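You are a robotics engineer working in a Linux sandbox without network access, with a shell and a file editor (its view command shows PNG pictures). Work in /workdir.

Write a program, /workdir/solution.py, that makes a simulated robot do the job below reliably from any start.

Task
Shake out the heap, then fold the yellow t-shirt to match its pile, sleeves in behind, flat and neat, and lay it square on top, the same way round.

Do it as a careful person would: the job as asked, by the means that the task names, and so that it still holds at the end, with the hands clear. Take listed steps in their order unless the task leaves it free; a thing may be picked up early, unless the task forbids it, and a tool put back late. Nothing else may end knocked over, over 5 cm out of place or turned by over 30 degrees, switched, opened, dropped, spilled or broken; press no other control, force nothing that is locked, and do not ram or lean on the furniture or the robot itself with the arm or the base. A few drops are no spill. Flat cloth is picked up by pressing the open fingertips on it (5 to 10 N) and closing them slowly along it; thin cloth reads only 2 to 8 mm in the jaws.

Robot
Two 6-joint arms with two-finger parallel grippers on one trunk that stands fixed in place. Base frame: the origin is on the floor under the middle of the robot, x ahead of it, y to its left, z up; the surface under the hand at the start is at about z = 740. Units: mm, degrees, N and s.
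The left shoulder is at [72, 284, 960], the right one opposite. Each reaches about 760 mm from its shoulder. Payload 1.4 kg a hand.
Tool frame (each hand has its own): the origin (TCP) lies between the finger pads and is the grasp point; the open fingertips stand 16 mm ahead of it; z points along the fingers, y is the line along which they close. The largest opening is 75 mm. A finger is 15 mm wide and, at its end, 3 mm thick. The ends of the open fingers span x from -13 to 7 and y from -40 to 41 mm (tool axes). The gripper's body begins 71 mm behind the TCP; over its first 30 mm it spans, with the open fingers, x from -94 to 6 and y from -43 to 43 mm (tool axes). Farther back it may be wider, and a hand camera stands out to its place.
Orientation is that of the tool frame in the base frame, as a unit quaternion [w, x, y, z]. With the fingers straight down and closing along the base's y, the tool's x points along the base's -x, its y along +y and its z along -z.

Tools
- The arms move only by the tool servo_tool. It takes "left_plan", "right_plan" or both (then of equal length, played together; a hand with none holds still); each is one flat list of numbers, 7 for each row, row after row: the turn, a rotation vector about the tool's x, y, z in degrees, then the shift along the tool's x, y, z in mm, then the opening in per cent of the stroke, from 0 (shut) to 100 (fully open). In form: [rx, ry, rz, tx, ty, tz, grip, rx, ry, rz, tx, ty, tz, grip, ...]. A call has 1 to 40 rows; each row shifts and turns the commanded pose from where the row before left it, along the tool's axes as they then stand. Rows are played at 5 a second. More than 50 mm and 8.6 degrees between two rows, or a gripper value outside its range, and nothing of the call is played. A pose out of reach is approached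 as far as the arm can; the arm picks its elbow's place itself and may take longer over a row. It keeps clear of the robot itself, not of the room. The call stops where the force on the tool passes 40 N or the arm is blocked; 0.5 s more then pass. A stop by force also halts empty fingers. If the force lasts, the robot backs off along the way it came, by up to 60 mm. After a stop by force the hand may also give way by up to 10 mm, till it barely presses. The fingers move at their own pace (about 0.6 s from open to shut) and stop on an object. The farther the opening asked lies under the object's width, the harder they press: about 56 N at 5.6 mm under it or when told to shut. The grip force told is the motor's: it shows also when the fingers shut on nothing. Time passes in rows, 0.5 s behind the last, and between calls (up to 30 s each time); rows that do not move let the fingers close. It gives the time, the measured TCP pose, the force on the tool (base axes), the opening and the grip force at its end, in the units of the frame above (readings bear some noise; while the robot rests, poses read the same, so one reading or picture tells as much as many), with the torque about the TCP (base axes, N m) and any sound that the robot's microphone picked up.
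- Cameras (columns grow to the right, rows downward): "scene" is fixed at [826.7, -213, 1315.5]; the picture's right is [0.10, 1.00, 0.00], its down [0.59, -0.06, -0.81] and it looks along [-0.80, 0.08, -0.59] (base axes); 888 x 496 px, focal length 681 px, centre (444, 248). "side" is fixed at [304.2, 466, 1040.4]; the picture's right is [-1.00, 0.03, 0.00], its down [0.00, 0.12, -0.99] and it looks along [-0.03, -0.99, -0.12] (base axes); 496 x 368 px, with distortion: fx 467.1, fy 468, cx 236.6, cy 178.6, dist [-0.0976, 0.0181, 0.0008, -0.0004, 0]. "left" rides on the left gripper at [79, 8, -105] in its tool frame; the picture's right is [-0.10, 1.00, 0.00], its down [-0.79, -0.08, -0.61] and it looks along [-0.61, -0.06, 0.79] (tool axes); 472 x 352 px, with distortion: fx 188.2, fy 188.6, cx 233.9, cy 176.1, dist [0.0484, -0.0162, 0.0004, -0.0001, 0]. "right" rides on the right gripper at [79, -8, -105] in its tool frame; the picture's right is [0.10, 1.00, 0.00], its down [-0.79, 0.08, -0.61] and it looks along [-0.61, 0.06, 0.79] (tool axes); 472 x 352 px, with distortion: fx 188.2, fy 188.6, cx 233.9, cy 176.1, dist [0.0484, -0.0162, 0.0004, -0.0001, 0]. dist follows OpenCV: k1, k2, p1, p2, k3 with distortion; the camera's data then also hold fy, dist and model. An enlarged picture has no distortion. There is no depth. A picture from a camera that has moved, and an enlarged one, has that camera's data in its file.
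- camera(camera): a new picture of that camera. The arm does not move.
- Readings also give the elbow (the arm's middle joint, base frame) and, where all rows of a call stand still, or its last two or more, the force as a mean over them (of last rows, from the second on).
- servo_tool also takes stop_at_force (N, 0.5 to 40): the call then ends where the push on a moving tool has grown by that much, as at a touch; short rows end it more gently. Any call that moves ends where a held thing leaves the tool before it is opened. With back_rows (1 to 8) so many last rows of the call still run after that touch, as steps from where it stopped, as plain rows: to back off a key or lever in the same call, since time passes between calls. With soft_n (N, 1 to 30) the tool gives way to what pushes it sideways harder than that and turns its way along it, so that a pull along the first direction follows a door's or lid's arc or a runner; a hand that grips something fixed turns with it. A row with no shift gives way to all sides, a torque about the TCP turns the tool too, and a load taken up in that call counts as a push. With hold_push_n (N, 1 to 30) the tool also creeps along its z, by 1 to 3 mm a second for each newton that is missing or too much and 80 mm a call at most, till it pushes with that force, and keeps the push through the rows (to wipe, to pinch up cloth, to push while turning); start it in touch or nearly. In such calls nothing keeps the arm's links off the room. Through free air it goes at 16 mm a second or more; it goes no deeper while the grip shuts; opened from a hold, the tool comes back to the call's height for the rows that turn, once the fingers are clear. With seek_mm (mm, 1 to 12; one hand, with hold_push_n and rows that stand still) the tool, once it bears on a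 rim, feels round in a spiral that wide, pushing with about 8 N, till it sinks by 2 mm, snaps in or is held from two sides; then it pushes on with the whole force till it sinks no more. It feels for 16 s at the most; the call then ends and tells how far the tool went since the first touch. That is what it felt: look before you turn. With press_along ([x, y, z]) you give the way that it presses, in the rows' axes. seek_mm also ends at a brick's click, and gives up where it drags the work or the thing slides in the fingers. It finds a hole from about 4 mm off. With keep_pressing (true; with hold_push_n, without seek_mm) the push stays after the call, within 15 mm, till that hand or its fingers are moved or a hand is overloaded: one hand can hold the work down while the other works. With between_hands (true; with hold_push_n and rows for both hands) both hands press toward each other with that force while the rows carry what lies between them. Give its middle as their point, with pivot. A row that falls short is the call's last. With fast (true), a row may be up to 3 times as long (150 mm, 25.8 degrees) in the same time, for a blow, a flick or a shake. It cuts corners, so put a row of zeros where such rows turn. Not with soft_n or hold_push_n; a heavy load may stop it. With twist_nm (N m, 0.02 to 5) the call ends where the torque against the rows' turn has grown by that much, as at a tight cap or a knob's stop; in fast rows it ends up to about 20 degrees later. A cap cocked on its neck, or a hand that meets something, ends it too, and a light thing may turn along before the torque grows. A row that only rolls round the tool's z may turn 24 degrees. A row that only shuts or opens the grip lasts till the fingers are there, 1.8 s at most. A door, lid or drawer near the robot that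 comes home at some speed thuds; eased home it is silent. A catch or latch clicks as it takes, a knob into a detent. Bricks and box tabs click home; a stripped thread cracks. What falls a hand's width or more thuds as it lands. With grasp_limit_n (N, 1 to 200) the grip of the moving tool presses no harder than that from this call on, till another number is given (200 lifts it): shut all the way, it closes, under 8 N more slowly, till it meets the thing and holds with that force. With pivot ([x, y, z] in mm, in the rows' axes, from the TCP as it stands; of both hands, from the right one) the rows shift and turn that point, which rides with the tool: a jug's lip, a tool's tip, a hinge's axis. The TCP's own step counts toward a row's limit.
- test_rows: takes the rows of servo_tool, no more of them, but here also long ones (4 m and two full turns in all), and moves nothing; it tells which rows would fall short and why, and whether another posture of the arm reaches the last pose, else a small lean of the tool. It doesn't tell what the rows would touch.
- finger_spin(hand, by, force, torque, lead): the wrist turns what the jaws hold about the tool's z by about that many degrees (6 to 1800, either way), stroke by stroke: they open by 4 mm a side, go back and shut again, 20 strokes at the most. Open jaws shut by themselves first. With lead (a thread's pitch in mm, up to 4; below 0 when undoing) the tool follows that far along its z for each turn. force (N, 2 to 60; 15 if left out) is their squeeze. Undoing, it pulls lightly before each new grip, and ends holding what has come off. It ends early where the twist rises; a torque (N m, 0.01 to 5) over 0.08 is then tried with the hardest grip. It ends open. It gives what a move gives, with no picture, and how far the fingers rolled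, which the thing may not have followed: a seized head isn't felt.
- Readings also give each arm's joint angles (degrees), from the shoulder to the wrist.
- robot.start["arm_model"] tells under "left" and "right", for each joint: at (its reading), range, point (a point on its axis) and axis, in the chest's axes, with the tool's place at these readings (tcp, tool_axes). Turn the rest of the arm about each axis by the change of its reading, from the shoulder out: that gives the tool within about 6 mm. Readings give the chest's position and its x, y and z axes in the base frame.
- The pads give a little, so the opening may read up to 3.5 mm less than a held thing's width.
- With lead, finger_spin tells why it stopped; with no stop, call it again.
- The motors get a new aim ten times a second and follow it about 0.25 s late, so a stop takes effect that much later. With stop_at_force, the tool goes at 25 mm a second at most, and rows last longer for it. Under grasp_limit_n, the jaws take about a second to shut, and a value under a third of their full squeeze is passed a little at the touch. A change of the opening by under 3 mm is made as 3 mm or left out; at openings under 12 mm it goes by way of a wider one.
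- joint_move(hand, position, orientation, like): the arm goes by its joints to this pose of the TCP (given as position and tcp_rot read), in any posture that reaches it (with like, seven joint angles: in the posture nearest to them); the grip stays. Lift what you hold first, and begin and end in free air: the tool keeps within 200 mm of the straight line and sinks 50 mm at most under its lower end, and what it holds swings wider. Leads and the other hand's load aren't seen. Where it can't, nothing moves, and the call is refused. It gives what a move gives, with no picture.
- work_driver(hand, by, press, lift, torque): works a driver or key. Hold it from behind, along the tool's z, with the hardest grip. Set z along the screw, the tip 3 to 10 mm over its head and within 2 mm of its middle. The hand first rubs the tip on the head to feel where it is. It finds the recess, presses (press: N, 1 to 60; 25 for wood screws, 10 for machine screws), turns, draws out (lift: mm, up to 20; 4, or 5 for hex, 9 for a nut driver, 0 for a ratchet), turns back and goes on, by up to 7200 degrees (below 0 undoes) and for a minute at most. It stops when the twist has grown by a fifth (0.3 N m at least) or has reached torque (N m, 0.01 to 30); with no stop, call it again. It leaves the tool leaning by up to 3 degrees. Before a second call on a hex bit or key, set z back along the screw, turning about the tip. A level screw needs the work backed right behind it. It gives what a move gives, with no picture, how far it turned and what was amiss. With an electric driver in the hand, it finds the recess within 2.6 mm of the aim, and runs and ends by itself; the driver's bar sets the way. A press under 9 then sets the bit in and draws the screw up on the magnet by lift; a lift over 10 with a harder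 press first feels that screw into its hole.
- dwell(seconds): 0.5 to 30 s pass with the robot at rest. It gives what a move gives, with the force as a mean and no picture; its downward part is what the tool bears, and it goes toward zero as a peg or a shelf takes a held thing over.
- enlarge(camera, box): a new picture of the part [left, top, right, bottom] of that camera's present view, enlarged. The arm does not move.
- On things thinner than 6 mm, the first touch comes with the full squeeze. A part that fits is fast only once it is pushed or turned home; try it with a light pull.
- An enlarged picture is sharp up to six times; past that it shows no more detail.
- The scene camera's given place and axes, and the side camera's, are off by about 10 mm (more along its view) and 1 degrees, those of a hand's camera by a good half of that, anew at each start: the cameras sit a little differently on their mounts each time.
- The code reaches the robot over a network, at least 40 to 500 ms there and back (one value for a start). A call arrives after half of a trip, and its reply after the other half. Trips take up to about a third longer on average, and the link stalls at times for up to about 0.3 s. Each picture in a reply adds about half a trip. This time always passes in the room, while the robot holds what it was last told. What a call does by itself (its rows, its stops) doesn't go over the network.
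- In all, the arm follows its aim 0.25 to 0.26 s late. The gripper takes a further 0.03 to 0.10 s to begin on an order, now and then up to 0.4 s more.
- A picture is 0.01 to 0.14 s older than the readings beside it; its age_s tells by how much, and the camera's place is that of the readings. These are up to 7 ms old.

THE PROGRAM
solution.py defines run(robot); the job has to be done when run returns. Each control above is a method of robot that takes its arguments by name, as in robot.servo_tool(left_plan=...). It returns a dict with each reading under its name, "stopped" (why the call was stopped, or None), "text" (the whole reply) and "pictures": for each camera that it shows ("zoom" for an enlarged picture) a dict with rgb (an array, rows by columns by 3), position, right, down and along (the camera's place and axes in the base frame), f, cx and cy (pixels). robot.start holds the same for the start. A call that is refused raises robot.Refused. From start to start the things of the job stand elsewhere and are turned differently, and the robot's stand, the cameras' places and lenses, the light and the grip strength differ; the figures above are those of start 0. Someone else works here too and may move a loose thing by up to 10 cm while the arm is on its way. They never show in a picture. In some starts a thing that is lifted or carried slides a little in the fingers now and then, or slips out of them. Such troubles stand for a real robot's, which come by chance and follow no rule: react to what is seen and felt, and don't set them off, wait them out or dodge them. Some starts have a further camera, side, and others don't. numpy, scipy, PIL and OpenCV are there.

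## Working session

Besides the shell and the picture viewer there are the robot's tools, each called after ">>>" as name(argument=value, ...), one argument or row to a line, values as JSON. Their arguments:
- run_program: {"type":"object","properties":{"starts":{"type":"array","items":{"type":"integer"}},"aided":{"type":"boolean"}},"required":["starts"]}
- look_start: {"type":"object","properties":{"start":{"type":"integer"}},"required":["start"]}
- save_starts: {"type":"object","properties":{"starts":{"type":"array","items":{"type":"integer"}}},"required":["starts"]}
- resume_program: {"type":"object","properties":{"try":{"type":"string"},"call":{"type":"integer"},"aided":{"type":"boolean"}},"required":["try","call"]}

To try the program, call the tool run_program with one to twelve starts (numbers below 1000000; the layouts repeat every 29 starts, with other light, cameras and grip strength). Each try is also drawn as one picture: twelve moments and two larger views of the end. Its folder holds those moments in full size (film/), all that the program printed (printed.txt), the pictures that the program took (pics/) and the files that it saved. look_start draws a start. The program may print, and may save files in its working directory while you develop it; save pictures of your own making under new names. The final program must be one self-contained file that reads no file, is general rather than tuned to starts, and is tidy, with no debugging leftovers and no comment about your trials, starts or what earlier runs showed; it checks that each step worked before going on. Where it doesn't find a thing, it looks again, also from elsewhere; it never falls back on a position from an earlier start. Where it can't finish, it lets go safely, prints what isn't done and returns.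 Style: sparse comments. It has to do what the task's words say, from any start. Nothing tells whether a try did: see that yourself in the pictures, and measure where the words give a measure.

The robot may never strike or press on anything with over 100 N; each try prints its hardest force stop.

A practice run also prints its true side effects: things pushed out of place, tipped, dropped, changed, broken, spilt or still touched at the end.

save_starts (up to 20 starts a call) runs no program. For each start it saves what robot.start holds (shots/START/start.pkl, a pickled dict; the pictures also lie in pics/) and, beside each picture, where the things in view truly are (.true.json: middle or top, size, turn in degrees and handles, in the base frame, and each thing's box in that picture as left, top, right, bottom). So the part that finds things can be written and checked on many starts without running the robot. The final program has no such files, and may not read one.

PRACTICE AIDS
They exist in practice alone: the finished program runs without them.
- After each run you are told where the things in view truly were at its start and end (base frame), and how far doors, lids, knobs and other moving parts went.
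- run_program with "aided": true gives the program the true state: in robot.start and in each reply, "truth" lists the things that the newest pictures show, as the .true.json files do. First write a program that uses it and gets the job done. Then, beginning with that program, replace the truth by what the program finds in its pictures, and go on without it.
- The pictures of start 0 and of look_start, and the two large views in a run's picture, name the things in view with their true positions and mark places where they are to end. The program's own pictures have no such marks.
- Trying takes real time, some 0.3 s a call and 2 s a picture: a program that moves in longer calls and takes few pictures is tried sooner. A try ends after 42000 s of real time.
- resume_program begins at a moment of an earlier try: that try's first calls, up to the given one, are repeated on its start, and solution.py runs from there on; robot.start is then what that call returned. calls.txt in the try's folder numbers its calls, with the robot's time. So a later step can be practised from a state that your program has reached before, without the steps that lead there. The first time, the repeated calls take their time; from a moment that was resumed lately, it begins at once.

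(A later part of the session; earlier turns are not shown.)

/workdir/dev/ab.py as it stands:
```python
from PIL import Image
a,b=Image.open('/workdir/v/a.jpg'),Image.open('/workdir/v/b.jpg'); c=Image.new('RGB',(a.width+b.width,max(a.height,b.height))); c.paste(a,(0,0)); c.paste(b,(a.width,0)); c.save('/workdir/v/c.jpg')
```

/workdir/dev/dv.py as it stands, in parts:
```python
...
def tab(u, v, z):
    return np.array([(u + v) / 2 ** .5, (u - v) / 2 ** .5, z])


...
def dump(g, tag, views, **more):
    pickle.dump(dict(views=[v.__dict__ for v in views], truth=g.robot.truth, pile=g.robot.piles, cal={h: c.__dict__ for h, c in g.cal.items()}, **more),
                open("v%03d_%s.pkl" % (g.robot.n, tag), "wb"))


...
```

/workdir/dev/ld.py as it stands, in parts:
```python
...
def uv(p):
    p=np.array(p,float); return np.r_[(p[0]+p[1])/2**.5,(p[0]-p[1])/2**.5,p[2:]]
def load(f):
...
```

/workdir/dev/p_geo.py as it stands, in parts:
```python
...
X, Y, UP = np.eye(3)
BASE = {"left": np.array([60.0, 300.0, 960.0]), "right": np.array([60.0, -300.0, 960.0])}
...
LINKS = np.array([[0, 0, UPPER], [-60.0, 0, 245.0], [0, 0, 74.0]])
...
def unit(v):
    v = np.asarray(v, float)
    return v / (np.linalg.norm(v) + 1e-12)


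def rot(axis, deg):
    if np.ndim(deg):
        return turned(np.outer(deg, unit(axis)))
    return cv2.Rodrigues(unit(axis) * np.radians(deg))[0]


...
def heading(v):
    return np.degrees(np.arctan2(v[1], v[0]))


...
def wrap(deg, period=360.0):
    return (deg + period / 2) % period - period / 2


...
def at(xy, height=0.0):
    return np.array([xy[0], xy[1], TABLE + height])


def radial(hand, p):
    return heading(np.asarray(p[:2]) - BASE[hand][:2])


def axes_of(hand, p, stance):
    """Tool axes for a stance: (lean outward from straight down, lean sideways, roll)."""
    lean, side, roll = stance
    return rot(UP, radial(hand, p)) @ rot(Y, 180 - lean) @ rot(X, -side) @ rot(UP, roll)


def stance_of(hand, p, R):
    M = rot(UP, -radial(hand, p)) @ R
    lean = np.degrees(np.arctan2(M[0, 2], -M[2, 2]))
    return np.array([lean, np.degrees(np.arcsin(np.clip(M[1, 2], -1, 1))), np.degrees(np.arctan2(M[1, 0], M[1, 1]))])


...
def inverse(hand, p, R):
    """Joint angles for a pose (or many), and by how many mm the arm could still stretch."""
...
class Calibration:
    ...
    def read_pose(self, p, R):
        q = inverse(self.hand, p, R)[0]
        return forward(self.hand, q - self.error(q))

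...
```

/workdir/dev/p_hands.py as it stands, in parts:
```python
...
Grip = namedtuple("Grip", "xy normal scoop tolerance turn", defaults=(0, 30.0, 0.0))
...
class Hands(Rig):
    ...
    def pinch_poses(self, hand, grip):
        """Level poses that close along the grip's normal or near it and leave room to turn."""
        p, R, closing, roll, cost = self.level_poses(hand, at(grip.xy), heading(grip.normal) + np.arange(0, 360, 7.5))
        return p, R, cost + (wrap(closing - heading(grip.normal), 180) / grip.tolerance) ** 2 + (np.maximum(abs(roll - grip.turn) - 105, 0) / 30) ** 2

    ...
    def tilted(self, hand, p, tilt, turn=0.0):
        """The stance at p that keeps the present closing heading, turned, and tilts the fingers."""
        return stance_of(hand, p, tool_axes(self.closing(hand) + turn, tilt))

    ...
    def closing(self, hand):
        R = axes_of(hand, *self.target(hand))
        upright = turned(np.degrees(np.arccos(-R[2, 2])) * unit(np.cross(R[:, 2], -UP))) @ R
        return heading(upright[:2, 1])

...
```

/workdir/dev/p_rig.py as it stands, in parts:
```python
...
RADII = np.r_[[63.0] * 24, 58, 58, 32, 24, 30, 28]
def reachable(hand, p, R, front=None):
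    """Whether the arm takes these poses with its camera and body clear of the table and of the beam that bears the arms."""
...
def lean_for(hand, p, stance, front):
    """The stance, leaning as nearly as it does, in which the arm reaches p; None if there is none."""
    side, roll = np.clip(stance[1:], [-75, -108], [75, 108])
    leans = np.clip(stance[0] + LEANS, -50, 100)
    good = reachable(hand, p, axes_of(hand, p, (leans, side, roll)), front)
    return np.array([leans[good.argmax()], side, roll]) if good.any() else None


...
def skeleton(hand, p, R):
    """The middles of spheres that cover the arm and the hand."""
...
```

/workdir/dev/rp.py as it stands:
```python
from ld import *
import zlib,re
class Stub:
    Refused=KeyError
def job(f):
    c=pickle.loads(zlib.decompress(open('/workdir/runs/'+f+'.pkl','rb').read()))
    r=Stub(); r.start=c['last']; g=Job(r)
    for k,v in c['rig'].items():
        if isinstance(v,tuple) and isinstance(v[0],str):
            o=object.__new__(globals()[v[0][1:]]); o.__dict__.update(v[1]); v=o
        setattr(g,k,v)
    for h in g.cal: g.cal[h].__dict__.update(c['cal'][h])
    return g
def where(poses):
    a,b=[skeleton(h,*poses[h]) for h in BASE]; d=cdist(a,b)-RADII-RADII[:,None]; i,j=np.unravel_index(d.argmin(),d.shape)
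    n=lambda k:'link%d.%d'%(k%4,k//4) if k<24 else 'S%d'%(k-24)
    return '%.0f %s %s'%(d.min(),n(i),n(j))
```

```bash
cd /workdir/dev && cat ld.py; cat > t_beam.py <<'E'
from ld import *
import re
D=pickle.load(open('/workdir/runs/065_start0/beam.pkl','rb'))
print(len(D))
from collections import Counter
print(Counter(re.sub(r'[\d.]+','N',t)[:160] for _,t in D).most_common(6))
for f,t in D[:3]: print(t[:600])
E
python3 t_beam.py
```

```text
import pickle,glob,os,sys
import numpy as np, cv2
from vis import sheet
src=''.join(open('/workdir/dev/'+f).read() for f in ('p_geo.py','p_rig.py','p_see.py','p_hands.py','p_job.py') if os.path.exists('/workdir/dev/'+f))
exec(compile(src,'lib','exec'))
np.set_printoptions(precision=1,suppress=True,linewidth=200)
def tab(u,v,z=740): return np.array([(u+v)/2**.5,(u-v)/2**.5,z])
def uv(p):
    p=np.array(p,float); return np.r_[(p[0]+p[1])/2**.5,(p[0]-p[1])/2**.5,p[2:]]
def load(f):
    d=pickle.load(open(f,'rb'))
    cal={}
    for h,c in d['cal'].items():
        cal[h]=Calibration(h); cal[h].__dict__.update(c)
        if 'gripper' in c: cal[h].clear=ndimage.binary_erosion(~c['gripper'],iterations=4)
    V=[]
    old=cal['right'].x[12]>.2 and 'gripper' in d['cal']['right']
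    if old:
        X=pickle.load(open('/workdir/dev/newcal.pkl','rb'))[int(f.split('start')[1].split('/')[0])]
        for h in cal: cal[h].x=X[h]
    for x in d['views']:
        v=View.__new__(View); v.__dict__.update(x); V.append(v)
        if old: cal[v.hand].correct(v)
        if not hasattr(v,'clear'):
            v.clear=cal[v.hand].clear
    for v in V:
        if getattr(v,'colour',None) is None: v.colour=table_colour([w for w in V if w.hand==v.hand],v.clear) if not any(getattr(w,'colour',None) is not None and w.hand==v.hand for w in V) else [w.colour for w in V if getattr(w,'colour',None) is not None and w.hand==v.hand][0]
    d['views']=V; d['cal']=cal
    return d
def tmosaic(views,u0=-250,u1=620,v0=280,v1=980,s=1.5,z=743):
    # table frame picture: u to the left, v upward (as the robot sees it)
    Vv,U=np.meshgrid(np.arange(v1,v0,-s),np.arange(u1,u0,-s),indexing='ij')
    P=np.stack([(U+Vv)/2**.5,(U-Vv)/2**.5,U*0+z],-1)
    out=np.zeros(U.shape+(3,),np.float32); W=np.zeros(U.shape,np.float32)
    for v in views:
        px=v.project(P).astype(np.float32)
        im=cv2.remap(v.rgb,px[...,0],px[...,1],cv2.INTER_LINEAR).astype(np.float32)
        ok=cv2.remap(v.clear.astype(np.uint8),px[...,0],px[...,1],cv2.INTER_NEAREST)>0
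        d=P-v.p; r=np.linalg.norm(d,axis=-1)
        w=ok*((-d[...,2]/r)**2*400/r*(v.K[0,0]/188)**.3)**20
        out+=im*w[...,None]; W+=w
    im=(out/np.maximum(W,1e-30)[...,None]).astype(np.uint8)
    def pt(p):
        q=uv(p); return int((u1-q[0])/s),int((v1-q[1])/s)
    for u in range(int(np.ceil(u0/100))*100,u1,100):
        c=int((u1-u)/s); im[::6,c:c+1]=(255,255,255); cv2.putText(im,str(u),(c,im.shape[0]-3),0,.4,(255,0,0))
    for v in range(int(np.ceil(v0/100))*100,v1,100):
        r=int((v1-v)/s); im[r:r+1,::6]=(255,255,255); cv2.putText(im,str(v),(0,r),0,.4,(255,0,0))
    return im,pt
def drawn(f,truth=True,**kw):
    d=load(f); im,pt=tmosaic(d['views'],**kw)
    t=d['truth'].get('yellow t-shirt')
    if truth and t and 'own_corners' in t:
        for k,c in enumerate(t['own_corners']+[t['neck']]): cv2.circle(im,pt(c),3,[(255,0,0),(255,0,0),(0,0,255),(0,0,255),(255,0,255)][k],-1)
    cv2.putText(im,f.split('runs/')[-1][:-4],(3,14),0,.5,(255,0,0),1)
    return im

def uvview(img,u0=-250,u1=620,v0=280,v1=980,s=1.5):
    Vv,U=np.meshgrid(np.arange(v1,v0,-s),np.arange(u1,u0,-s),indexing='ij')
    P=(np.stack([(U+Vv)/2**.5,(U-Vv)/2**.5],-1)-ORIGIN)/CELL
    im=cv2.remap(np.clip(img,0,255).astype(np.uint8),P[...,1].astype(np.float32),P[...,0].astype(np.float32),cv2.INTER_LINEAR)
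    def pt(p):
        q=uv(p); return int((u1-q[0])/s),int((v1-q[1])/s)
    return im,pt
def edge(m): return m&~ndimage.binary_erosion(m)
def T(u,v): return tab(u,v)[:2]
158
[('every row is in reach', 53), ("left hand would fall short: row N, N, N, N, N (row N: the arm would meet the robot's body; short by N mm and N degrees; no clear posture reaches the last pose f", 16), ("left hand would fall short: row N, N (row N: the arm would meet the robot's body; short by N mm and N degrees; no clear posture reaches the last pose from here)", 13), ("left hand would fall short: row N, N, N, N, N, N, N, N (row N: the arm would meet the robot's body; short by N mm and N degrees; no clear posture reaches the la", 11), ("left hand would fall short: row N, N, N, N (row N: the arm would meet the robot's body; short by N mm and N degrees; no clear posture reaches the last pose from", 11), ("left hand would fall short: row N, N, N, N, N, N (row N: the arm would meet the robot's body; short by N mm and N degrees; no clear posture reaches the last pos", 9)]
left hand would fall short: row 28, 29, 30, 31, 32, 33, 34, 35 (row 28: the arm would meet the robot's body; short by 4.0 mm and 0.0 degrees; no clear posture reaches the last pose from here)
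left hand would fall short: row 34, 35, 36, 37 (row 34: the arm would meet the robot's body; short by 4.0 mm and 0.0 degrees; no clear posture reaches the last pose from here)
left hand would fall short: row 31, 32, 33, 34, 35, 36 (row 31: the arm would meet the robot's body; short by 11.0 mm and 1.0 degrees; no clear posture reaches the last pose from here)
```

```bash
cd /workdir/dev && cat > t_beam.py <<'E'
from ld import *
import re
D=pickle.load(open('/workdir/runs/065_start0/beam.pkl','rb'))
hit=[];free=[]
for f,t in D:
    m=re.search(r"row (\d+): the arm would meet",t)
    n=int(m.group(1)) if m else (len(f)+1 if 'every row' in t else None)
    if n is None: print(t[:150]); continue
    if m: hit.append(f[n-1]['left'][0])
    free+=[x['left'][0] for x in f[max(0,n-4):n-1]]
print(len(hit),len(free))
def pts(pose):
    return skeleton('left',*pose)
Hs=np.array([pts(p) for p in hit]); Fs=np.array([pts(p) for p in free])
for p,s in list(zip(hit,Hs))[:40]:
    print(uv(p[0]),stance_of('left',*p),'elbow',s[2],'wristj',s[3],'w2',s[23], 'cam',s[28])
pickle.dump((hit,free),open('beamhf.pkl','wb'))
E
python3 t_beam.py
```

```text
105 474
[-39.2 496.6 782.3] [ 72.4  27.1 -28.5] elbow [131.3  28.1 999.1] wristj [ 189.3 -192.8  892.2] w2 [ 207.1 -260.6  868.4] cam [ 203.6 -310.6  747.1]
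[-104.   490.4  774.9] [ 77.2   2.3 -13.6] elbow [141.5  28.8 981.2] wristj [ 206.7 -188.3  870.7] w2 [ 227.5 -257.4  854.3] cam [ 213.8 -298.8  730.5]
[-86.1 373.5 768.3] [ 46.1 -22.1  -7.7] elbow [ 153.5   50.5 1054.7] wristj [ 236.6 -170.9  966.8] w2 [ 254.5 -218.7  913.3] cam [ 208.3 -185.3  795. ]
[-46.7 489.6 766.3] [ 73.9  17.3 -24.7] elbow [ 139.9   31.9 1007.1] wristj [ 201.  -172.8  873. ] w2 [ 221.2 -240.8  851.9] cam [ 209.2 -288.8  730.4]
[-64.2 375.6 817.1] [ 53.4 -15.3  21.5] elbow [ 133.    81.6 1119.6] wristj [ 203.4 -129.   999.8] w2 [ 222.  -184.8  955. ] cam [ 244.  -170.9  826.3]
[-31.1 332.2 768.6] [ 55.4 -19.4  -8.3] elbow [ 151.1   90.5 1122. ] wristj [222.  -72.3 942.8] w2 [ 245.7 -126.7  898.7] cam [ 205.  -114.9  774.5]
[-119.   410.7  808. ] [ 54.6 -23.8  10.7] elbow [ 148.1   41.6 1035.4] wristj [ 227.9 -192.1  984.1] w2 [ 246.9 -247.8  939.2] cam [ 239.1 -236.   808.7]
[-118.8  463.9  815.9] [64.3 -4.1 29.4] elbow [ 125.8   32.3 1025.6] wristj [ 184.  -204.2  959.8] w2 [ 199.9 -268.9  927.7] cam [ 254.3 -270.3  808.3]
[-119.6  502.5  778.5] [ 82.3   2.6 -24.3] elbow [141.4  29.  937. ] wristj [ 209.6 -197.8  849.9] w2 [ 230.7 -268.   840. ] cam [ 200.9 -327.2  726.7]
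[-108.   390.3  772.8] [ 50.5 -23.5 -23.7] elbow [ 158.6   41.7 1022.7] wristj [ 245.2 -184.9  953.8] w2 [ 264.7 -236.   903.9] cam [ 190.9 -212.5  798. ]
[-96.6 493.5 814.6] [78.   4.6 37.7] elbow [ 124.    27.  1003.1] wristj [ 176.5 -196.8  899.2] w2 [ 193.  -267.3  883.7] cam [ 275.7 -278.6  782.4]
[-20.  359.1 788.5] [ 30.8  -0.7 -23. ] elbow [ 144.2   62.5 1086.1] wristj [ 226.2 -168.8 1027.9] w2 [ 238.8 -204.5  964.3] cam [ 176.6 -160.6  857.4]
[-97.  441.5 759.5] [ 61.5 -12.3  21.5] elbow [ 142.9   38.1 1029.5] wristj [ 210.7 -176.2  915. ] w2 [ 230.3 -238.1  879.4] cam [ 260.2 -239.6  751.7]
[-86.  379.6 818. ] [ 58.1 -18.8  -8.6] elbow [ 143.9   72.5 1102.1] wristj [ 220.9 -136.3  983.2] w2 [ 242.3 -194.3  942.5] cam [ 203.5 -187.   817.4]
[-86.  411.2 779.2] [59.8 -8.4 11.3] elbow [ 133.8   52.8 1074.3] wristj [ 195.4 -153.4  942.7] w2 [ 213.7 -214.6  905.3] cam [ 226.3 -209.4  774.7]
[-60.6 485.6 751.3] [ 76.9   7.8 -11. ] elbow [145.   31.4 994.5] wristj [ 207.1 -164.7  848.5] w2 [ 228.9 -233.4  831.6] cam [ 228.1 -272.2  706.3]
[-42.1 358.  764.7] [39.4 -7.7 -1.8] elbow [ 138.5   65.2 1093.8] wristj [ 211.1 -151.9  987.7] w2 [ 225.9 -196.1  930.2] cam [ 200.5 -149.9  810. ]
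[-129.9  458.3  820.2] [63.  -6.8 23.3] elbow [ 127.2   31.2 1020.1] wristj [ 187.2 -208.7  970.3] w2 [ 203.2 -272.6  936.7] cam [ 243.1 -274.2  811.7]
[-93.1 489.5 770.4] [ 76.5   6.1 -17. ] elbow [140.   29.  987.5] wristj [ 203.  -184.4  868.6] w2 [ 223.3 -253.4  851.3] cam [ 208.3 -296.6  728.3]
[-42.1 340.7 761.3] [ 57.1 -13.5 -29.2] elbow [ 150.1   81.8 1111.6] wristj [215.6 -76.9 926.7] w2 [ 239.  -133.5  885.2] cam [ 167.8 -135.8  775. ]
[-22.4 499.8 757.7] [74.9 10.3 27.6] elbow [144.   30.9 993.2] wristj [ 207.5 -172.6  858.3] w2 [ 228.7 -240.7  838.6] cam [ 296.2 -236.8  726.1]
[-107.9  375.9  781.3] [ 51.7 -29.  -33.4] elbow [ 164.7   45.3 1026.9] wristj [ 256.1 -177.1  950.8] w2 [ 276.7 -227.2  900.3] cam [ 184.3 -202.8  810.3]
[-136.3  482.   777.8] [ 83.5 -24.4  37.1] elbow [152.8  33.4 930.3] wristj [ 230.1 -188.7  838.9] w2 [ 254.2 -258.1  830.1] cam [ 309.3 -320.4  728.7]
[ 67.9 344.8 761.3] [72.1 -9.1 20.4] elbow [ 166.8   92.4 1115.3] wristj [204.3  19.5 876.7] w2 [236.5 -43.1 853.9] cam [276.9 -57.7 729.9]
[-96.9 436.2 782.6] [53.3  3.   4.6] elbow [ 124.7   32.8 1028.7] wristj [ 182.3 -205.2  968.3] w2 [ 196.2 -262.9  924.1] cam [ 203.1 -240.   795. ]
[-127.5  496.8  818.8] [ 80.1  14.8 -29.9] elbow [121.9  23.3 976.3] wristj [ 174.2 -210.6  897.8] w2 [ 190.1 -281.7  884.9] cam [ 165.9 -346.   773.1]
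[-108.   435.9  749.8] [56.9 -7.5  9.9] elbow [ 135.6   32.  1013.8] wristj [ 199.6 -194.6  923.3] w2 [ 216.4 -254.2  882.8] cam [ 225.5 -242.4  752.4]
[-129.9  423.2  800.3] [ 59.4 -20.4  -4.6] elbow [ 148.4   37.4 1020. ] wristj [ 226.6 -195.1  961. ] w2 [ 246.6 -254.5  921.8] cam [ 214.5 -249.   794.6]
[-64.1 383.8 754.6] [43.7 -6.9  9.1] elbow [ 134.9   50.5 1068.9] wristj [ 201.2 -170.7  967.5] w2 [ 215.9 -219.6  913.9] cam [ 216.2 -179.   789.1]
[-78.5 508.6 789.5] [82.2  8.4 -9.3] elbow [142.2  28.8 978.2] wristj [ 207.6 -186.6  864.5] w2 [ 228.9 -256.8  854.4] cam [ 235.  -304.6  732.3]
[-97.1 415.5 776.1] [ 49.4 -10.7   3.3] elbow [ 140.7   38.7 1033.9] wristj [ 212.8 -195.1  972.8] w2 [ 229.3 -248.4  924.2] cam [ 217.7 -221.7  796.2]
[ -8.9 338.9 754.7] [ 73.8 -19.8   9.2] elbow [ 165.4   76.2 1094.2] wristj [209.2 -16.8 863.8] w2 [239.4 -80.8 842. ] cam [ 245.  -109.9  714.2]
[-140.6  479.7  773.5] [74.4 -3.6 -6.7] elbow [134.6  26.  955.6] wristj [ 198.  -206.7  881.7] w2 [ 216.8 -275.4  861.7] cam [ 206.4 -305.9  734.5]
[-140.8  443.   760.2] [ 63.4 -14.4  -8.7] elbow [143.6  29.  973.9] wristj [ 215.4 -203.9  908.9] w2 [ 234.7 -266.8  874.9] cam [ 202.8 -271.4  747.7]
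[-98.8 495.5 770.6] [76.6 -4.6 33.4] elbow [139.4  27.7 973.7] wristj [ 202.9 -190.3  863.7] w2 [ 223.1 -259.4  846.5] cam [ 291.5 -282.3  736.9]
[ -9.  335.3 771.6] [ 68.5  -4.9 -18.8] elbow [ 143.    87.9 1122.9] wristj [186.9 -24.1 901.2] w2 [211.9 -88.1 873.9] cam [ 175.6 -113.9  750.4]
[-118.7  395.8  791.5] [ 61.1 -28.9 -26.8] elbow [ 163.4   44.9 1027.3] wristj [ 251.7 -173.   936. ] w2 [ 275.2 -230.9  896.3] cam [ 196.3 -221.5  791.9]
[-27.8 492.4 805.6] [ 81.1  22.4 -29.2] elbow [ 138.7   36.1 1026.9] wristj [ 197.3 -160.6  880.2] w2 [ 218.2 -230.6  868.2] cam [ 214.4 -298.6  756.1]
[-86.1 406.5 753.6] [ 47.1 -14.8  19.7] elbow [ 143.2   40.4 1036.8] wristj [ 216.1 -186.9  955.3] w2 [ 232.4 -238.   904.3] cam [ 248.  -209.6  777.1]
[-86.1 398.4 805.1] [ 45.8 -10.4  17.4] elbow [ 132.9   49.2 1067.4] wristj [ 201.5 -187.  1011.6] w2 [ 216.3 -237.7  959.7] cam [ 231.4 -203.6  833.9]
```

```bash
cd /workdir/dev && cat > t_beam2.py <<'E'
from ld import *
hit,free=pickle.load(open('beamhf.pkl','rb'))
def chain(pose,n=20):
    q=inverse('left',*pose)[0]; M=rot(UP,q[0]); j=[BASE['left']+20*M[:,0]]
    for a,l in zip(q[1:4],LINKS):
        M=M@rot(Y,a); j.append(j[-1]+M@l)
    return q,np.array(j)
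rows=[]
for lab,S in ((1,hit),(0,free)):
  for p in S:
    q,j=chain(p)
    rows.append((lab,q[0],j[1][2],j[2][2],j[2][1],j[2][0],q[2],q[3]))
rows=np.array(rows)
import matplotlib; 
E
python3 t_beam2.py 2>&1 | tail -1
cat > t_beam2.py <<'E'
from ld import *
hit,free=pickle.load(open('beamhf.pkl','rb'))
def chain(pose,n=20):
    q=inverse('left',*pose)[0]; M=rot(UP,q[0]); j=[BASE['left']+20*M[:,0]]
    for a,l in zip(q[1:4],LINKS):
        M=M@rot(Y,a); j.append(j[-1]+M@l)
    return q,np.array(j)
im=np.full((600,1200,3),255,np.uint8)
for lab,S in ((0,free),(1,hit)):
  for p in S:
    q,j=chain(p)
    P=np.vstack([np.linspace(j[1],j[2],30),np.linspace(j[2],j[3],10)]); k=np.abs(P[:,1]).argmin()
    c=(0,0,255) if lab else (0,160,0)
    cv2.circle(im,(int((q[0]+82)*20),int((1150-P[k,2])*1.7)),3,c,-1)
    cv2.circle(im,(600+int((q[0]+82)*20),int((1150-j[2][2])*1.7)),3,c,-1)
for a in range(-80,-55,5):
    for o in (0,600): cv2.putText(im,str(a),(o+int((a+82)*20),590),0,.4,(0,0,0))
for z in range(850,1150,50): cv2.putText(im,str(z),(0,int((1150-z)*1.7)),0,.4,(0,0,0))
cv2.imwrite('/workdir/v/a.jpg',im)
E
python3 t_beam2.py
```

```text
ModuleNotFoundError: No module named 'matplotlib'
```

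View /workdir/v/a.jpg

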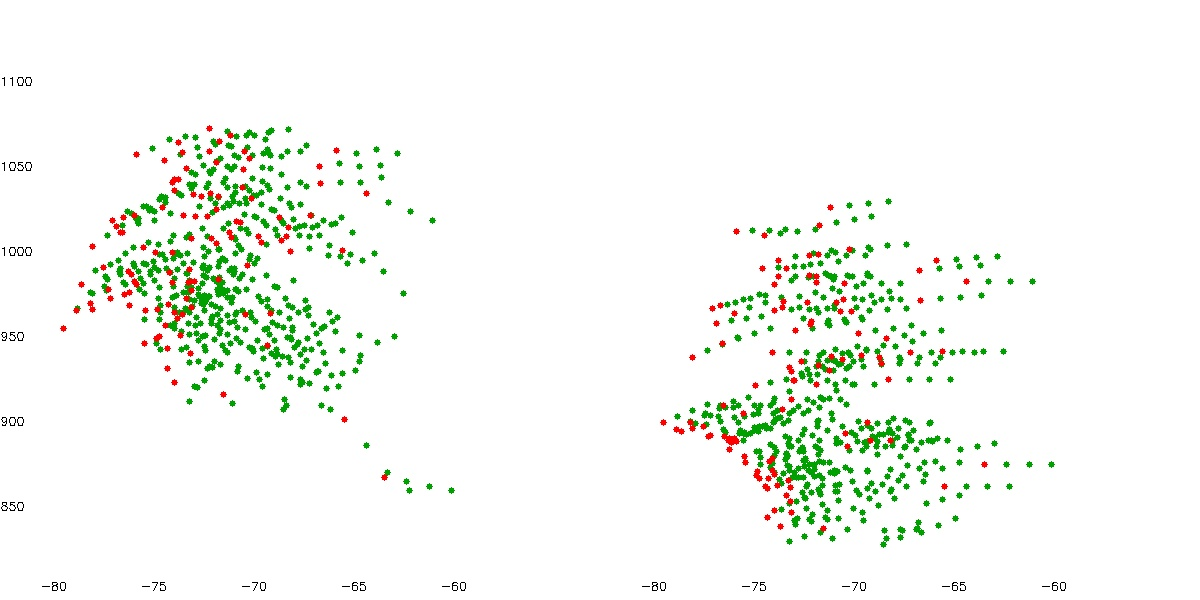

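```bash
cd /workdir/dev && cat > t_beam3.py <<'E'
from ld import *
from scipy.optimize import differential_evolution
hit,free=pickle.load(open('beamhf.pkl','rb'))
S=np.array([skeleton('left',*p) for p in hit+free]); y=np.r_[np.ones(len(hit)),np.zeros(len(free))]
grp=np.r_[[k%4 for k in range(24)],4,4,5,5,6,6]
def dist(x):
    dx=S[...,0]-x[0]; dz=np.maximum(S[...,2]-x[1],x[2]-S[...,2])
    d=np.hypot(np.maximum(dx,0),np.maximum(dz,0))-np.r_[-1e3,x[3:]][grp]
    d=np.where(S[...,1]>200,1e3,d)
    return d
def loss(x):
    d=dist(x).min(1); return np.mean(np.where(y,4.5,1)*np.logaddexp(0,np.where(y,1,-1)*d/1.5))
r=differential_evolution(loss,[(60,200),(850,1100),(600,900)]+[(10,70)]*6,seed=1,maxiter=150,popsize=12,tol=1e-4)
print(r.x,r.fun); d=dist(r.x); m=d.min(1)
print(np.percentile(m[y==1],[0,10,50,90,100]),np.percentile(m[y==0],[0,5,10,50,90]))
for k in np.argsort(-m[y==1])[:14]: print(m[k].round(),grp[d[k].argmin()],uv(hit[k][0]),stance_of('left',*hit[k]))
print(np.bincount(grp[d[y==1].argmin(1)]))
print('passing reachable', sum(bool(reachable('left',*p)) for p in hit))
E
python3 t_beam3.py
```

```text
[169.7 850.  804.   39.4  36.6  44.   63.6  51.1  18.9] 0.7599302970799301
[-23.4 -13.6  -5.6   0.4  11.4] [-16.4  -5.9  -2.8  10.   31.7]
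11.0 4 [-129.6  465.2  788. ] [ 72.5 -28.8  36. ]
6.0 4 [-63.9 397.  764.4] [ 68.3 -25.4  28.6]
4.0 4 [-86.1 420.4 748. ] [ 52.2 -20.3  29.9]
2.0 2 [-136.3  482.   777.8] [ 83.5 -24.4  37.1]
2.0 4 [-129.9  458.3  820.2] [63.  -6.8 23.3]
2.0 5 [-97.1 412.3 821.6] [ 49.4 -11.   38.6]
2.0 5 [-53.1 368.1 752.4] [ 51.8  -8.7 -22.8]
2.0 4 [-97.1 400.8 773.2] [ 47.8 -27.5  29.5]
1.0 4 [-97.1 415.5 776.1] [ 49.4 -10.7   3.3]
1.0 4 [-129.6  480.2  764.4] [ 77.5 -15.9  28. ]
0.0 6 [ 24.1 362.9 747.8] [ 27.4   1.1 -37.9]
0.0 6 [ 45.9 353.  790.8] [ 48.8   0.1 -37. ]
0.0 5 [-64.2 375.6 817.1] [ 53.4 -15.3  21.5]
0.0 5 [-86.1 398.4 805.1] [ 45.8 -10.4  17.4]
[ 0  0  4 19 48 21 13]
passing reachable 44
```

View /workdir/start0/pics/000_scene.png

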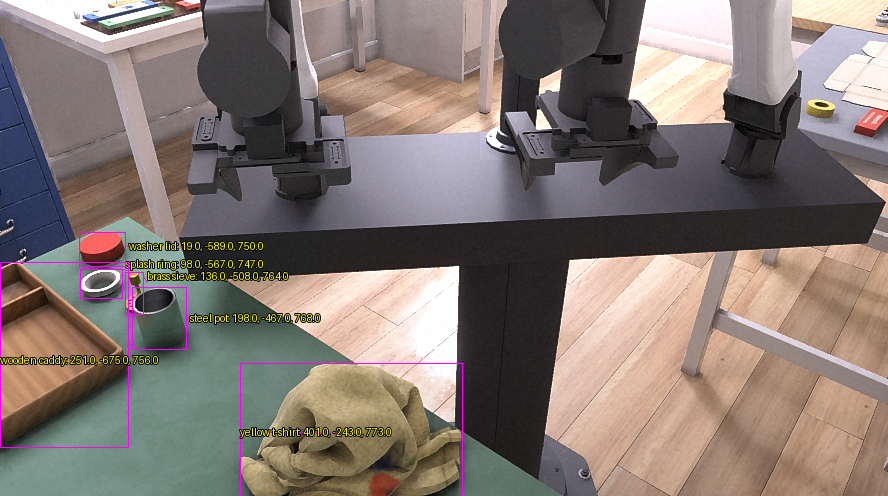

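```bash
cd /workdir/dev && cat > t_beam3.py <<'E'
from ld import *
from scipy.optimize import differential_evolution
hit,free=pickle.load(open('beamhf.pkl','rb'))
A=hit+free
S=np.array([skeleton('left',*p) for p in A]); y=np.r_[np.ones(len(hit)),np.zeros(len(free))]
P=np.array([p for p,_ in A]); R=np.array([r for _,r in A])
idx=[k for k in range(24) if k%4>=2]
grp=np.r_[[k%4-2 for k in idx],2,2,3,3,4,5]
def dist(x):
    T=np.array([[x[3],x[4],x[5]],[x[3],-x[4],x[5]],[x[6],x[7],x[8]],[x[6],-x[7],x[8]],[82,7,-121],[30,0,-121]])
    Q=np.concatenate([S[:,idx],P[:,None]+T@np.swapaxes(R,1,2)],1)
    dx=Q[...,0]-x[0]; dz=np.maximum(Q[...,2]-x[1],x[2]-Q[...,2])
    return np.hypot(np.maximum(dx,0),np.maximum(dz,0))+np.minimum(np.maximum(dx,dz),0)-x[9:][grp]
def loss(x):
    d=dist(x).min(1); return np.mean(np.where(y,4.5,1)*np.logaddexp(0,np.where(y,1,-1)*d/1.5))
r=differential_evolution(loss,[(150,200),(870,900),(800,850),(-100,-40),(20,100),(-140,-70),(-40,10),(20,100),(-140,-70),(10,70),(10,70),(0,40),(0,40),(0,50),(0,50)],seed=1,maxiter=200,popsize=8,tol=1e-4)
print(r.x,r.fun); d=dist(r.x); m=d.min(1)
print(np.percentile(m[y==1],[0,10,50,90,100]),np.percentile(m[y==0],[0,5,10,50,90]))
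print(np.bincount(grp[d[y==1].argmin(1)]))
for k in range(len(hit)):
    if reachable('left',*hit[k]): print(m[k].round(),grp[d[k].argmin()],uv(hit[k][0]),stance_of('left',*hit[k]))
E
python3 t_beam3.py
```

```text
[168.4 870.  800.  -74.1  30.3 -72.3  -5.1  20.  -71.7  33.8  15.3  27.6  38.7  20.    8.7] 0.34869292850332584
[-14.6  -8.9  -5.3  -1.4   5.2] [-15.4  -2.    0.4  10.4  29.6]
[35  0 23 35 12]
-5.0 3 [-86.1 373.5 768.3] [ 46.1 -22.1  -7.7]
-3.0 3 [-64.2 375.6 817.1] [ 53.4 -15.3  21.5]
-3.0 3 [-31.1 332.2 768.6] [ 55.4 -19.4  -8.3]
-4.0 3 [-119.   410.7  808. ] [ 54.6 -23.8  10.7]
-4.0 3 [-108.   390.3  772.8] [ 50.5 -23.5 -23.7]
-4.0 2 [-96.6 493.5 814.6] [78.   4.6 37.7]
-8.0 3 [-86.  379.6 818. ] [ 58.1 -18.8  -8.6]
-6.0 2 [-86.  411.2 779.2] [59.8 -8.4 11.3]
-5.0 3 [-42.1 358.  764.7] [39.4 -7.7 -1.8]
-4.0 3 [-107.9  375.9  781.3] [ 51.7 -29.  -33.4]
-4.0 3 [-96.9 436.2 782.6] [53.3  3.   4.6]
-6.0 3 [-129.9  423.2  800.3] [ 59.4 -20.4  -4.6]
-5.0 3 [-64.1 383.8 754.6] [43.7 -6.9  9.1]
-1.0 3 [-97.1 415.5 776.1] [ 49.4 -10.7   3.3]
-2.0 3 [-118.7  395.8  791.5] [ 61.1 -28.9 -26.8]
-7.0 2 [-86.1 406.5 753.6] [ 47.1 -14.8  19.7]
-6.0 3 [-86.1 398.4 805.1] [ 45.8 -10.4  17.4]
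-3.0 3 [-96.9 435.7 764.1] [54.   1.5  3.4]
-6.0 3 [-41.8 368.8 817.1] [74.7 -6.6 -0.2]
-1.0 4 [ 45.9 353.  790.8] [ 48.8   0.1 -37. ]
-6.0 4 [  2.1 375.7 811.6] [ 66.2  -4.1 -39.7]
-3.0 3 [-42.  351.6 790.3] [ 63.4 -17.   -0.2]
-11.0 2 [-97.1 400.8 773.2] [ 47.8 -27.5  29.5]
-8.0 4 [-96.9 445.4 799.7] [ 55.8  -3.3 -31.2]
-6.0 2 [-64.2 414.5 764.2] [ 48.6 -14.2  37.3]
-5.0 3 [-97.1 383.8 770.3] [ 45.2 -23.6   1.5]
1.0 4 [-75.  423.3 750.3] [ 48.7  -8.  -38.7]
-6.0 3 [-64.1 357.2 785.9] [ 39.  -17.1 -13.6]
-3.0 2 [-64.1 416.7 759.1] [ 54.6 -10.9  29. ]
-10.0 2 [-85.9 456.3 795.7] [56.1 -2.6 39. ]
-10.0 2 [-118.9  461.1  784.6] [ 62.3 -17.2  34.6]
-8.0 2 [-53.1 394.8 773.3] [38.6 -7.8 29.1]
-9.0 2 [-64.1 403.6 766.6] [41.8 -8.4 27.9]
-8.0 4 [-20.  381.3 806.5] [ 58.    1.2 -25.3]
-10.0 2 [-107.8  468.5  798.8] [65.3  3.6 24.3]
-8.0 2 [-140.8  452.9  792.8] [ 65.7 -21.   20.6]
-3.0 4 [-30.8 437.3 825.9] [ 49.9   9.8 -34.9]
-2.0 0 [-121.1  501.   826.8] [82.2 14.7  2.6]
-2.0 3 [-129.9  430.1  775.6] [ 59.  -16.4 -24. ]
-7.0 0 [-106.8  505.6  827.9] [82.9  4.  32. ]
-1.0 4 [ 24.1 362.9 747.8] [ 27.4   1.1 -37.9]
-11.0 3 [-119.   396.6  817.7] [ 52.2 -24.8   4.6]
-3.0 4 [  1.9 360.6 770.9] [ 34.8  -7.1 -37.9]
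-4.0 4 [-75.  398.7 785.4] [ 45.7  -3.8 -16.2]
```

```bash
cd /workdir/dev && cat > t_beam4.py <<'E'
from ld import *
hit,free=pickle.load(open('beamhf.pkl','rb'))
A=hit+free
S=np.array([skeleton('left',*p) for p in A]); y=np.r_[np.ones(len(hit)),np.zeros(len(free))]
ok=np.array([bool(reachable('left',*p)) for p in A])
use=np.r_[[k%4>1 for k in range(24)],[True]*6]
for XB,ZB in ((150,850),(160,850),(165,840),(170,840),(170,850),(175,830),(180,830),(160,860)):
    d=(np.hypot(np.maximum(S[...,0]-XB,0),np.maximum(S[...,2]-ZB,0))-RADII)[:,use].min(1)
    print(XB,ZB,np.percentile(d[(y==1)&ok],[0,50,80,90,100]),np.percentile(d[(y==0)&ok],[0,10,25,50,90]))
E
python3 t_beam4.py
```

```text
150 850 [-14.   15.5  25.1  28.2  34.2] [-8.2  5.6 16.3 29.7 45.6]
160 850 [-18.6   7.2  15.4  18.3  25.4] [-13.6  -2.8   6.6  20.9  36.9]
165 840 [-16.    5.4  13.5  16.1  27.1] [-16.1  -4.3   4.4  19.   36.7]
170 840 [-21.    0.5   8.9  11.4  22.2] [-21.1  -8.2   0.3  14.6  32.5]
170 850 [-22.2  -2.3   5.5   8.5  18.8] [-21.1 -12.   -1.5  11.8  28.1]
175 830 [-26.   -1.3   8.6  11.3  20. ] [-26.1 -13.2  -0.1  12.3  32.9]
180 830 [-30.   -5.1   4.3   7.5  15.3] [-30.  -18.2  -3.9   8.2  28.5]
160 860 [-27.7   4.9  14.7  16.3  20.6] [-22.1  -5.6   5.2  17.8  32.8]
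```

```bash
cd /workdir/runs && grep -n -B12 -A6 "meet the robot" 064_start5/log.txt | cut -c1-220 | head -60; grep -n -B6 -A4 "meet the robot" 064_start7/log.txt | cut -c1-220 | head -40
```

```text
104-pinched  #200 t=288.3 r uv [264. 608. 759.] err [-3. -0.  1.] F [-3. -2. -0.] open 3.1 st [ 23. -11.   5.]
105-    aim left [ 10. -10.] 0.92 [ 4. -0. 11.]
106-pressed  #203 t=291.9 l uv [266. 479. 747.] err [ 1. 12. 25.] F [-1.  0.  6.] open 36.9 st [37. -5. -1.]
107-closed   #204 t=293.4 l uv [266. 480. 745.] err [23. 15. 26.] F [ 2. -1.  5.] open 0.0 st [37. -5. -1.]
108-pinched  #205 t=294.4 l uv [253. 481. 761.] err [ 4. -0.  2.] F [-0.  0. -0.] open 0.0 st [37. -5. -1.]
109-    aim left [ 10. -16.] 0.93 [ 3. -2. 13.]
110-pressed  #208 t=298.0 l uv [251. 492. 747.] err [ 1. 20. 28.] F [0. 3. 4.] open 26.0 st [39. -0.  1.]
111-closed   #209 t=299.5 l uv [244. 493. 747.] err [ 4. 23. 31.] F [-0.  4.  4.] open 2.0 st [39. -0.  1.]
112-pinched  #210 t=300.5 l uv [242. 486. 759.] err [ 3. -0.  2.] F [ 0. -5. -0.] open 2.0 st [39. -0.  1.]
113-    half 378.14 [480. 646.] [486. 624.] [ 81. -10.] (41, 493) (41, 631)
114-halved   #211 t=305.0 l uv [  8. 499. 769.] err [1. 0. 9.] F [ 1. -2.  1.] open 2.0 st [72. 16. 13.]
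115-halved   #211 t=305.0 r uv [ 30. 635. 768.] err [-0.  6.  8.] F [-0. -0.  1.] open 2.9 st [32. 16.  0.]
116:   !! call 212 left hand out of reach, approached as far as the arm can: row 3 (row 3: the arm would meet the robot's body; short by 25.0 mm and 2.0 degrees)
117-    FAILED a pose was out of reach
118-== shirt #224 t=324 real 2318 top 789.0 open 0.23
119-== find #228 t=328 real 2321 top 789.0 open 0.23 (455, 604, 89) (460, 599, 91)
120-    box [ 54. 562.] theta 182 [173. 181.] fill 0.93
121-== find #232 t=332 real 2325 top 789.0 open 0.23 (455, 604, 89) (460, 599, 91)
122-    box [455. 587.] theta 87 [160. 192.] fill 0.94
144-closed   #298 t=325.6 r uv [284. 501. 743.] err [11.  9. 22.] F [ 0.  1. 10.] open 2.1 st [  3.   7. -97.]
145-pinched  #299 t=326.4 l uv [246. 382. 761.] err [2. 4. 2.] F [ 0. -0.  1.] open 1.9 st [ 37.  -2. -11.]
146-pinched  #299 t=326.4 r uv [276. 495. 756.] err [-4.  0.  0.] F [-2.  0. -2.] open 2.1 st [  3.   7. -97.]
147-    half 380.99 [393. 561.] [396. 562.] [ 85. -12.] (37, 413) (24, 536)
148-halved   #300 t=331.2 l uv [ 10. 412. 765.] err [2. 0. 5.] F [ 1. -1.  0.] open 1.9 st [ 48.   8. -13.]
149-halved   #300 t=331.2 r uv [ 13. 538. 763.] err [1. 1. 4.] F [ 0. -1.  2.] open 2.1 st [   8.   24. -104.]
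150:   !! call 301 left hand out of reach, approached as far as the arm can: row 3 (row 3: the arm would meet the robot's body; short by 8.0 mm and 1.0 degrees)
151:   !! call 303 left hand out of reach, approached as far as the arm can: row 1 (row 1: the arm would meet the robot's body; short by 25.0 mm and 2.0 degrees)
152-    FAILED a pose was out of reach
153-== shirt #315 t=346 real 2640 top 785.0 open 0.3
154-== find #319 t=349 real 2643 top 785.0 open 0.3 (475, 634, 116) (482, 626, 119)
155-    box [ 61. 490.] theta 174 [191. 195.] fill 0.92
```

```bash
cd /workdir/runs && grep -n -B12 -A2 "lies out of reach" 064_start17/log.txt | cut -c1-200 | head -34; ls 064_start17/c*.pkl | xargs -n1 basename | tr '\n' ' '
```

```text
76-closed   #158 t=213.8 r uv [-56. 607. 741.] err [-0. 14. 14.] F [-0.  1.  9.] open 2.1 st [ -7.   4. -62.]
77-pinched  #159 t=214.7 r uv [-60. 592. 749.] err [-5. -4. -6.] F [-0.  0. -0.] open 2.1 st [ -7.   4. -62.]
78-    held at 118.42 363.29
79-folded   #160 t=216.5 r uv [-44. 525. 754.] err [2. 2. 1.] F [-0. -0. -0.] open 2.1 st [ 27. -14. -86.]
80-== shirt #168 t=224 real 1512 top 769.0 open 0.7
81-    side 1.0 2179 0 -227.49 [209. 202. 139. 104.] [300. 451.] [-100.    6.]
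82-    edge [203. 666.] [208. 109.] 76.42
83-    aim right [-0. -4.] 0.95 [5. 2. 8.]
84-pressed  #171 t=229.5 r uv [201. 669. 743.] err [11.  3. 19.] F [1. 1. 5.] open 35.9 st [ 11.  18. 108.]
85-closed   #172 t=230.9 r uv [198. 660. 741.] err [13. 10. 21.] F [0. 1. 4.] open 1.6 st [ 10.  18. 108.]
86-pinched  #173 t=231.8 r uv [192. 659. 756.] err [ 0.  0. -1.] F [ 1.  0. -0.] open 1.6 st [ 10.  18. 108.]
87-    held at 198.23 117.31
88:    FAILED a pose lies out of reach
89-== shirt #184 t=244 real 1583 top 768.0 open 0.71
90-    side 1.0 2251 1 -220.74 [214. 202. 142. 108.] [300. 451.] [-100.    6.]
91-    edge [206. 663.] [206. 106.] 76.42
92-    aim right [-2. -4.] 0.97 [3. 1. 9.]
93-pressed  #187 t=248.8 r uv [204. 667. 743.] err [10.  5. 20.] F [0. 2. 5.] open 35.8 st [ 11.  18. 108.]
94-closed   #188 t=250.2 r uv [202. 659. 742.] err [14. 12. 21.] F [2. 1. 6.] open 2.6 st [ 11.  18. 108.]
95-pinched  #189 t=251.1 r uv [195. 653. 756.] err [-1. -2. -1.] F [-1. -1. -0.] open 2.6 st [ 11.  18. 108.]
96-    held at 194.25 112.69
97:    FAILED a pose lies out of reach
98-== shirt #200 t=263 real 1655 top 769.0 open 0.72
99-    side 1.0 2477 36 -220.74 [212. 209. 152. 117.] [300. 451.] [-100.    6.]
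100-    edge [204. 663.] [206. 108.] 76.42
101-    aim right [-2. -2.] 0.96 [6. 2. 7.]
102-pressed  #203 t=268.1 r uv [202. 663. 743.] err [11.  4. 19.] F [0. 1. 6.] open 34.6 st [ 11.  18. 108.]
103-closed   #204 t=269.5 r uv [200. 655. 741.] err [15. 10. 20.] F [0. 2. 6.] open 2.8 st [ 11.  18. 108.]
104-pinched  #205 t=270.4 r uv [193. 655. 759.] err [1. 2. 2.] F [-2. -3.  1.] open 2.8 st [ 11.  18. 108.]
105-    held at 197.01 115.44
106:    FAILED a pose lies out of reach
107-== shirt #216 t=282 real 1729 top 769.0 open 0.72
108-    side 1.0 2707 96 -220.74 [217. 212. 159. 124.] [300. 451.] [-100.    6.]
--
c053.pkl c078.pkl c101.pkl c113.pkl c128.pkl c142.pkl c154.pkl c168.pkl c184.pkl c200.pkl c216.pkl c231.pkl c247.pkl c253.pkl c284.pkl c307.pkl c330.pkl c353.pkl c375.pkl c398.pkl c423.pkl c446.pkl c458.pkl c473.pkl c487.pkl c499.pkl c513.pkl c527.pkl c543.pkl c578.pkl c596.pkl 
```

```bash
cd /workdir/dev && cat > t_to.py <<'E'
from rp import *
g=job('064_start17/c168')
p=tab(192,659,756); st=(10,18,108)
g.command['right']=g.cal['right'].read_pose(p,axes_of('right',p,st))
outward=unit(T(6,100)); start=p[:2]; goal=T(180,410); arch=.8; floor=13
print('closing',g.closing('right'),heading(outward),radial('right',p))
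turn = np.clip(-2 * wrap(g.closing("right") - heading(outward), 180), -60, 60)
height = arch * np.linalg.norm(goal - start) / 2
points = [at(start + (goal - start) * (1 - np.cos(a)) / 2, floor + max(0, height - floor + 3) * np.sin(a)) for a in np.radians([40, 70, 100, 130, 160, 180])]
for q,k in zip(points,(0.1, 0.3, 0.55, 0.8, 1, 1)):
    s=g.tilted('right',q,outward*40*k,turn*k); print(uv(q),s,lean_for('right',q,s,g.front))
P,R,c=g.pinch_poses('right',Grip(T(203,666),unit(outward-0.17*unit(T(-100,6))),11,35))
for k in np.argsort(c)[:12]: print(round(c[k],3),stance_of('right',P[k],R[k]))
E
python3 t_to.py; cd ../runs; grep -h -B2 "held at [0-9]" 06[0-4]_start*/log.txt | grep pinched | sed 's/.*uv \(\[[^]]*\]\).*st \(.*\)/\1 \2/' | awk '{gsub(/[][]/," "); if ($2>560 && $1>100) print}' | head -50
```

```text
closing -19.60925949464043 -41.56636963754948 -3.192668096224663
[190.6 629.9 810.7] [  3.   -2.6 112.8] [  3.   -2.6 108. ]
[188.1 577.1 837.3] [  8.6  -8.4 125.1] [  8.6  -8.4 108. ]
[185.  512.9 841.4] [ 14.4 -16.8 140.6] [ 14.4 -16.8 108. ]
[182.1 454.5 821.7] [ 18.8 -26.4 155.7] None
[180.4 417.5 783.7] [ 21.8 -34.4 166.7] None
[180. 410. 753.] [ 21.1 -34.8 167.9] None
0.52 [  6.   14.9 112.4]
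0.563 [ 14.2  14.2 -44.1]
0.589 [ 14.9  19.1 -50.9]
0.633 [  7.6  18.5 112.8]
0.707 [ 17.2  17.  -43.3]
0.738 [ 14.5  24.2 -57.8]
0.76 [ 17.6  22.1 -49.9]
0.772 [  9.3  22.2 113.4]
0.776 [ 15.9  12.3 -36.7]
0.877 [ 20.3  19.7 -42.3]
0.92 [ 19.2  14.6 -35.9]
0.936 [ 16.9  27.6 -56.7]
 192. 663. 756.    14.  17. -50. 
 208. 658. 759.    15.  19. -51. 
 210. 666. 759.    21.  20. -41. 
 204. 668. 764.    18.  20. -42. 
 192. 659. 756.    10.  18. 108. 
 195. 653. 756.    11.  18. 108. 
 193. 655. 759.    11.  18. 108. 
 187. 650. 753.     9.  14. 108. 
 223. 620. 760.    14.  17. -46. 
 187. 706. 761.    23.  26. -45. 
 221. 704. 766.    29.  26. -33. 
 241. 655. 763.    24.  26. -45. 
 198. 665. 763.    19.  24. -50. 
 218. 750. 765.    38.  33. -29. 
 209. 663. 756.    21.  22. -41. 
```

```bash
cd /workdir/runs; grep -h -A1 -B2 "held at [0-9]" 06[0-4]_start*/log.txt | grep -E "pinched|folded" | sed 's/^\(.\).*uv \(\[[^]]*\]\).*st \(.*\)/\1 \2 \3/' | tr -d '[]' | awk '$1=="p"{a=$0} $1=="f"{print a, " -> ", $5,$6,$7}' | awk '$3<560' | sort -k2 -n | head -40; cd ../dev; cat t_fit.py lays.py
```

```text
p -69. 532. 750.   8.  -2. -73.  ->  -25. 16. -57.
p -68. 432. 755.   1. -18. -66.  ->  -34. 22. -45.
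p -66. 456. 752.   3. -11. -61.  ->  -35. 21. -53.
p -62. 436. 753.   5. -10. -69.  ->  -35. 20. -45.
p -58. 466. 752.   6.  -7. -66.  ->  -36. 19. -54.
p -57. 383. 758. -21. -26. -35.  ->  -31. 27. -46.
p -57. 492. 752.   8.  -3. -70.  ->  -31. 17. -55.
p -56. 402. 758.  -6. -25. -57.  ->  -33. 24. -42.
p -55. 410. 755.  -8. -24. -51.  ->  -32. 26. -38.
p -53. 553. 750.  -7.   4. -59.  ->  30. -14. -85.
p -48. 409. 758.  -5. -21. -54.  ->  -32. 26. -38.
p -29. 380. 755. -19. -18. -23.  ->  -25. 32. -32.
p -22. 401. 754.  -2. -14. -50.  ->  -30. 27. -35.
p 173. 406. 747.  0. -8. -2.  ->  -2. 29. -62.
p 194. 497. 752.   1.  -8. -10.  ->  15. 28. -63.
p 196. 394. 746. -1. -8.  5.  ->  -2. 31. -56.
p 201. 395. 746. -0. -8.  2.  ->  0. 31. -58.
p 204. 454. 748.  1. -8. -5.  ->  10. 29. -61.
p 205. 414. 748. -0. -8.  4.  ->  -5. 34. -48.
p 205. 473. 749.  1. -8. -4.  ->  4. 32. -54.
p 210. 409. 750. -1. -8.  4.  ->  -6. 35. -45.
p 211. 403. 748. -1. -8.  5.  ->  1. 33. -52.
p 216. 396. 749. -0. -8.  1.  ->  -3. 34. -49.
p 237. 417. 755. -2. -8. 15.  ->  2. 35. -44.
p 263. 401. 760. -1. -8.  4.  ->  8. 35. -45.
from ld import *
import zlib,re
out=[]
for g in sys.argv[1:]:
  for d in sorted(glob.glob('/workdir/runs/'+g)):
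    L=open(d+'/log.txt').read().split('\n')
    for i,l in enumerate(L):
        if l.startswith('    fit') and float(l.split()[4])>.25:
            n=int(re.search(r'#(\d+)',L[i-1]).group(1))
            c=pickle.loads(zlib.decompress(open(d+'/c%03d.pkl'%n,'rb').read()))['rig']
            out.append((d[14:]+'/%d'%n,c))
            a,b=(fit_shirt(c['mask'],heading(c[k])) for k in('along','into'))
            f=lambda s:'%.1f %.1f hem %.1f in %.2f %s'%(s.misfit(PART!='x'),s.misfit(PART!='sleeve'),s.misfit(POINTS[:,1]>230),(s.area()&c['mask']).sum()/c['mask'].sum(),uv(s.down*10).round())
            print(out[-1][0],'%.2f |'%a.share,f(a),'|',f(b))
pickle.dump(out,open('/tmp/states.pkl','wb'))
import glob,re,sys,numpy as np
num=lambda s,k:np.array(re.findall(r'\[([^\]]*)\]',s)[k].split(),float)
rows=[]
for g in sys.argv[1:]:
  for d in sorted(glob.glob('/workdir/runs/'+g)):
    L=open(d+'/log.txt').read().split('\n'); F=[i for i,l in enumerate(L) if l.startswith('    fit')]
    for a,b in zip(F,F[1:]):
        fa,fb=L[a].split(),L[b].split(); S=L[a:b]
        if float(fa[3])>5 or any('FAILED' in l for l in S): continue
        P={l.split()[3]:(num(l,0),l.split('open')[1].split()[0]) for l in S if l.startswith('pinched')}
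        lane=[l for l in S if 'lane' in l]
        if len(P)<2 or not lane: continue
        neck,down=num(L[a],0),num(L[a],1)/100
        dep=[390-(P[h][0][:2]-neck)@down for h in 'lr']
        laid=[num(l,0) for l in S if l.startswith('laid')]
        dn=num(L[b],1)
        rows.append((float(lane[0].split()[-1]),'%s %s first %.0f depth %.0f %.0f open %s %s n%d laidz %.0f %.0f -> fit %s hem %s sl %s ang %.0f'%(d[14:],'+u' if down[0]>0 else '-u',np.linalg.norm((P['l'][0]-P['r'][0])[:2]),*dep,P['l'][1],P['r'][1],sum(l.startswith('pinched') for l in S),laid[0][2],laid[1][2],fb[1],fb[3],fb[2],np.degrees(np.arctan(dn[1]/dn[0])))))
for r in sorted(rows): print('%.0f'%r[0],r[1])
```

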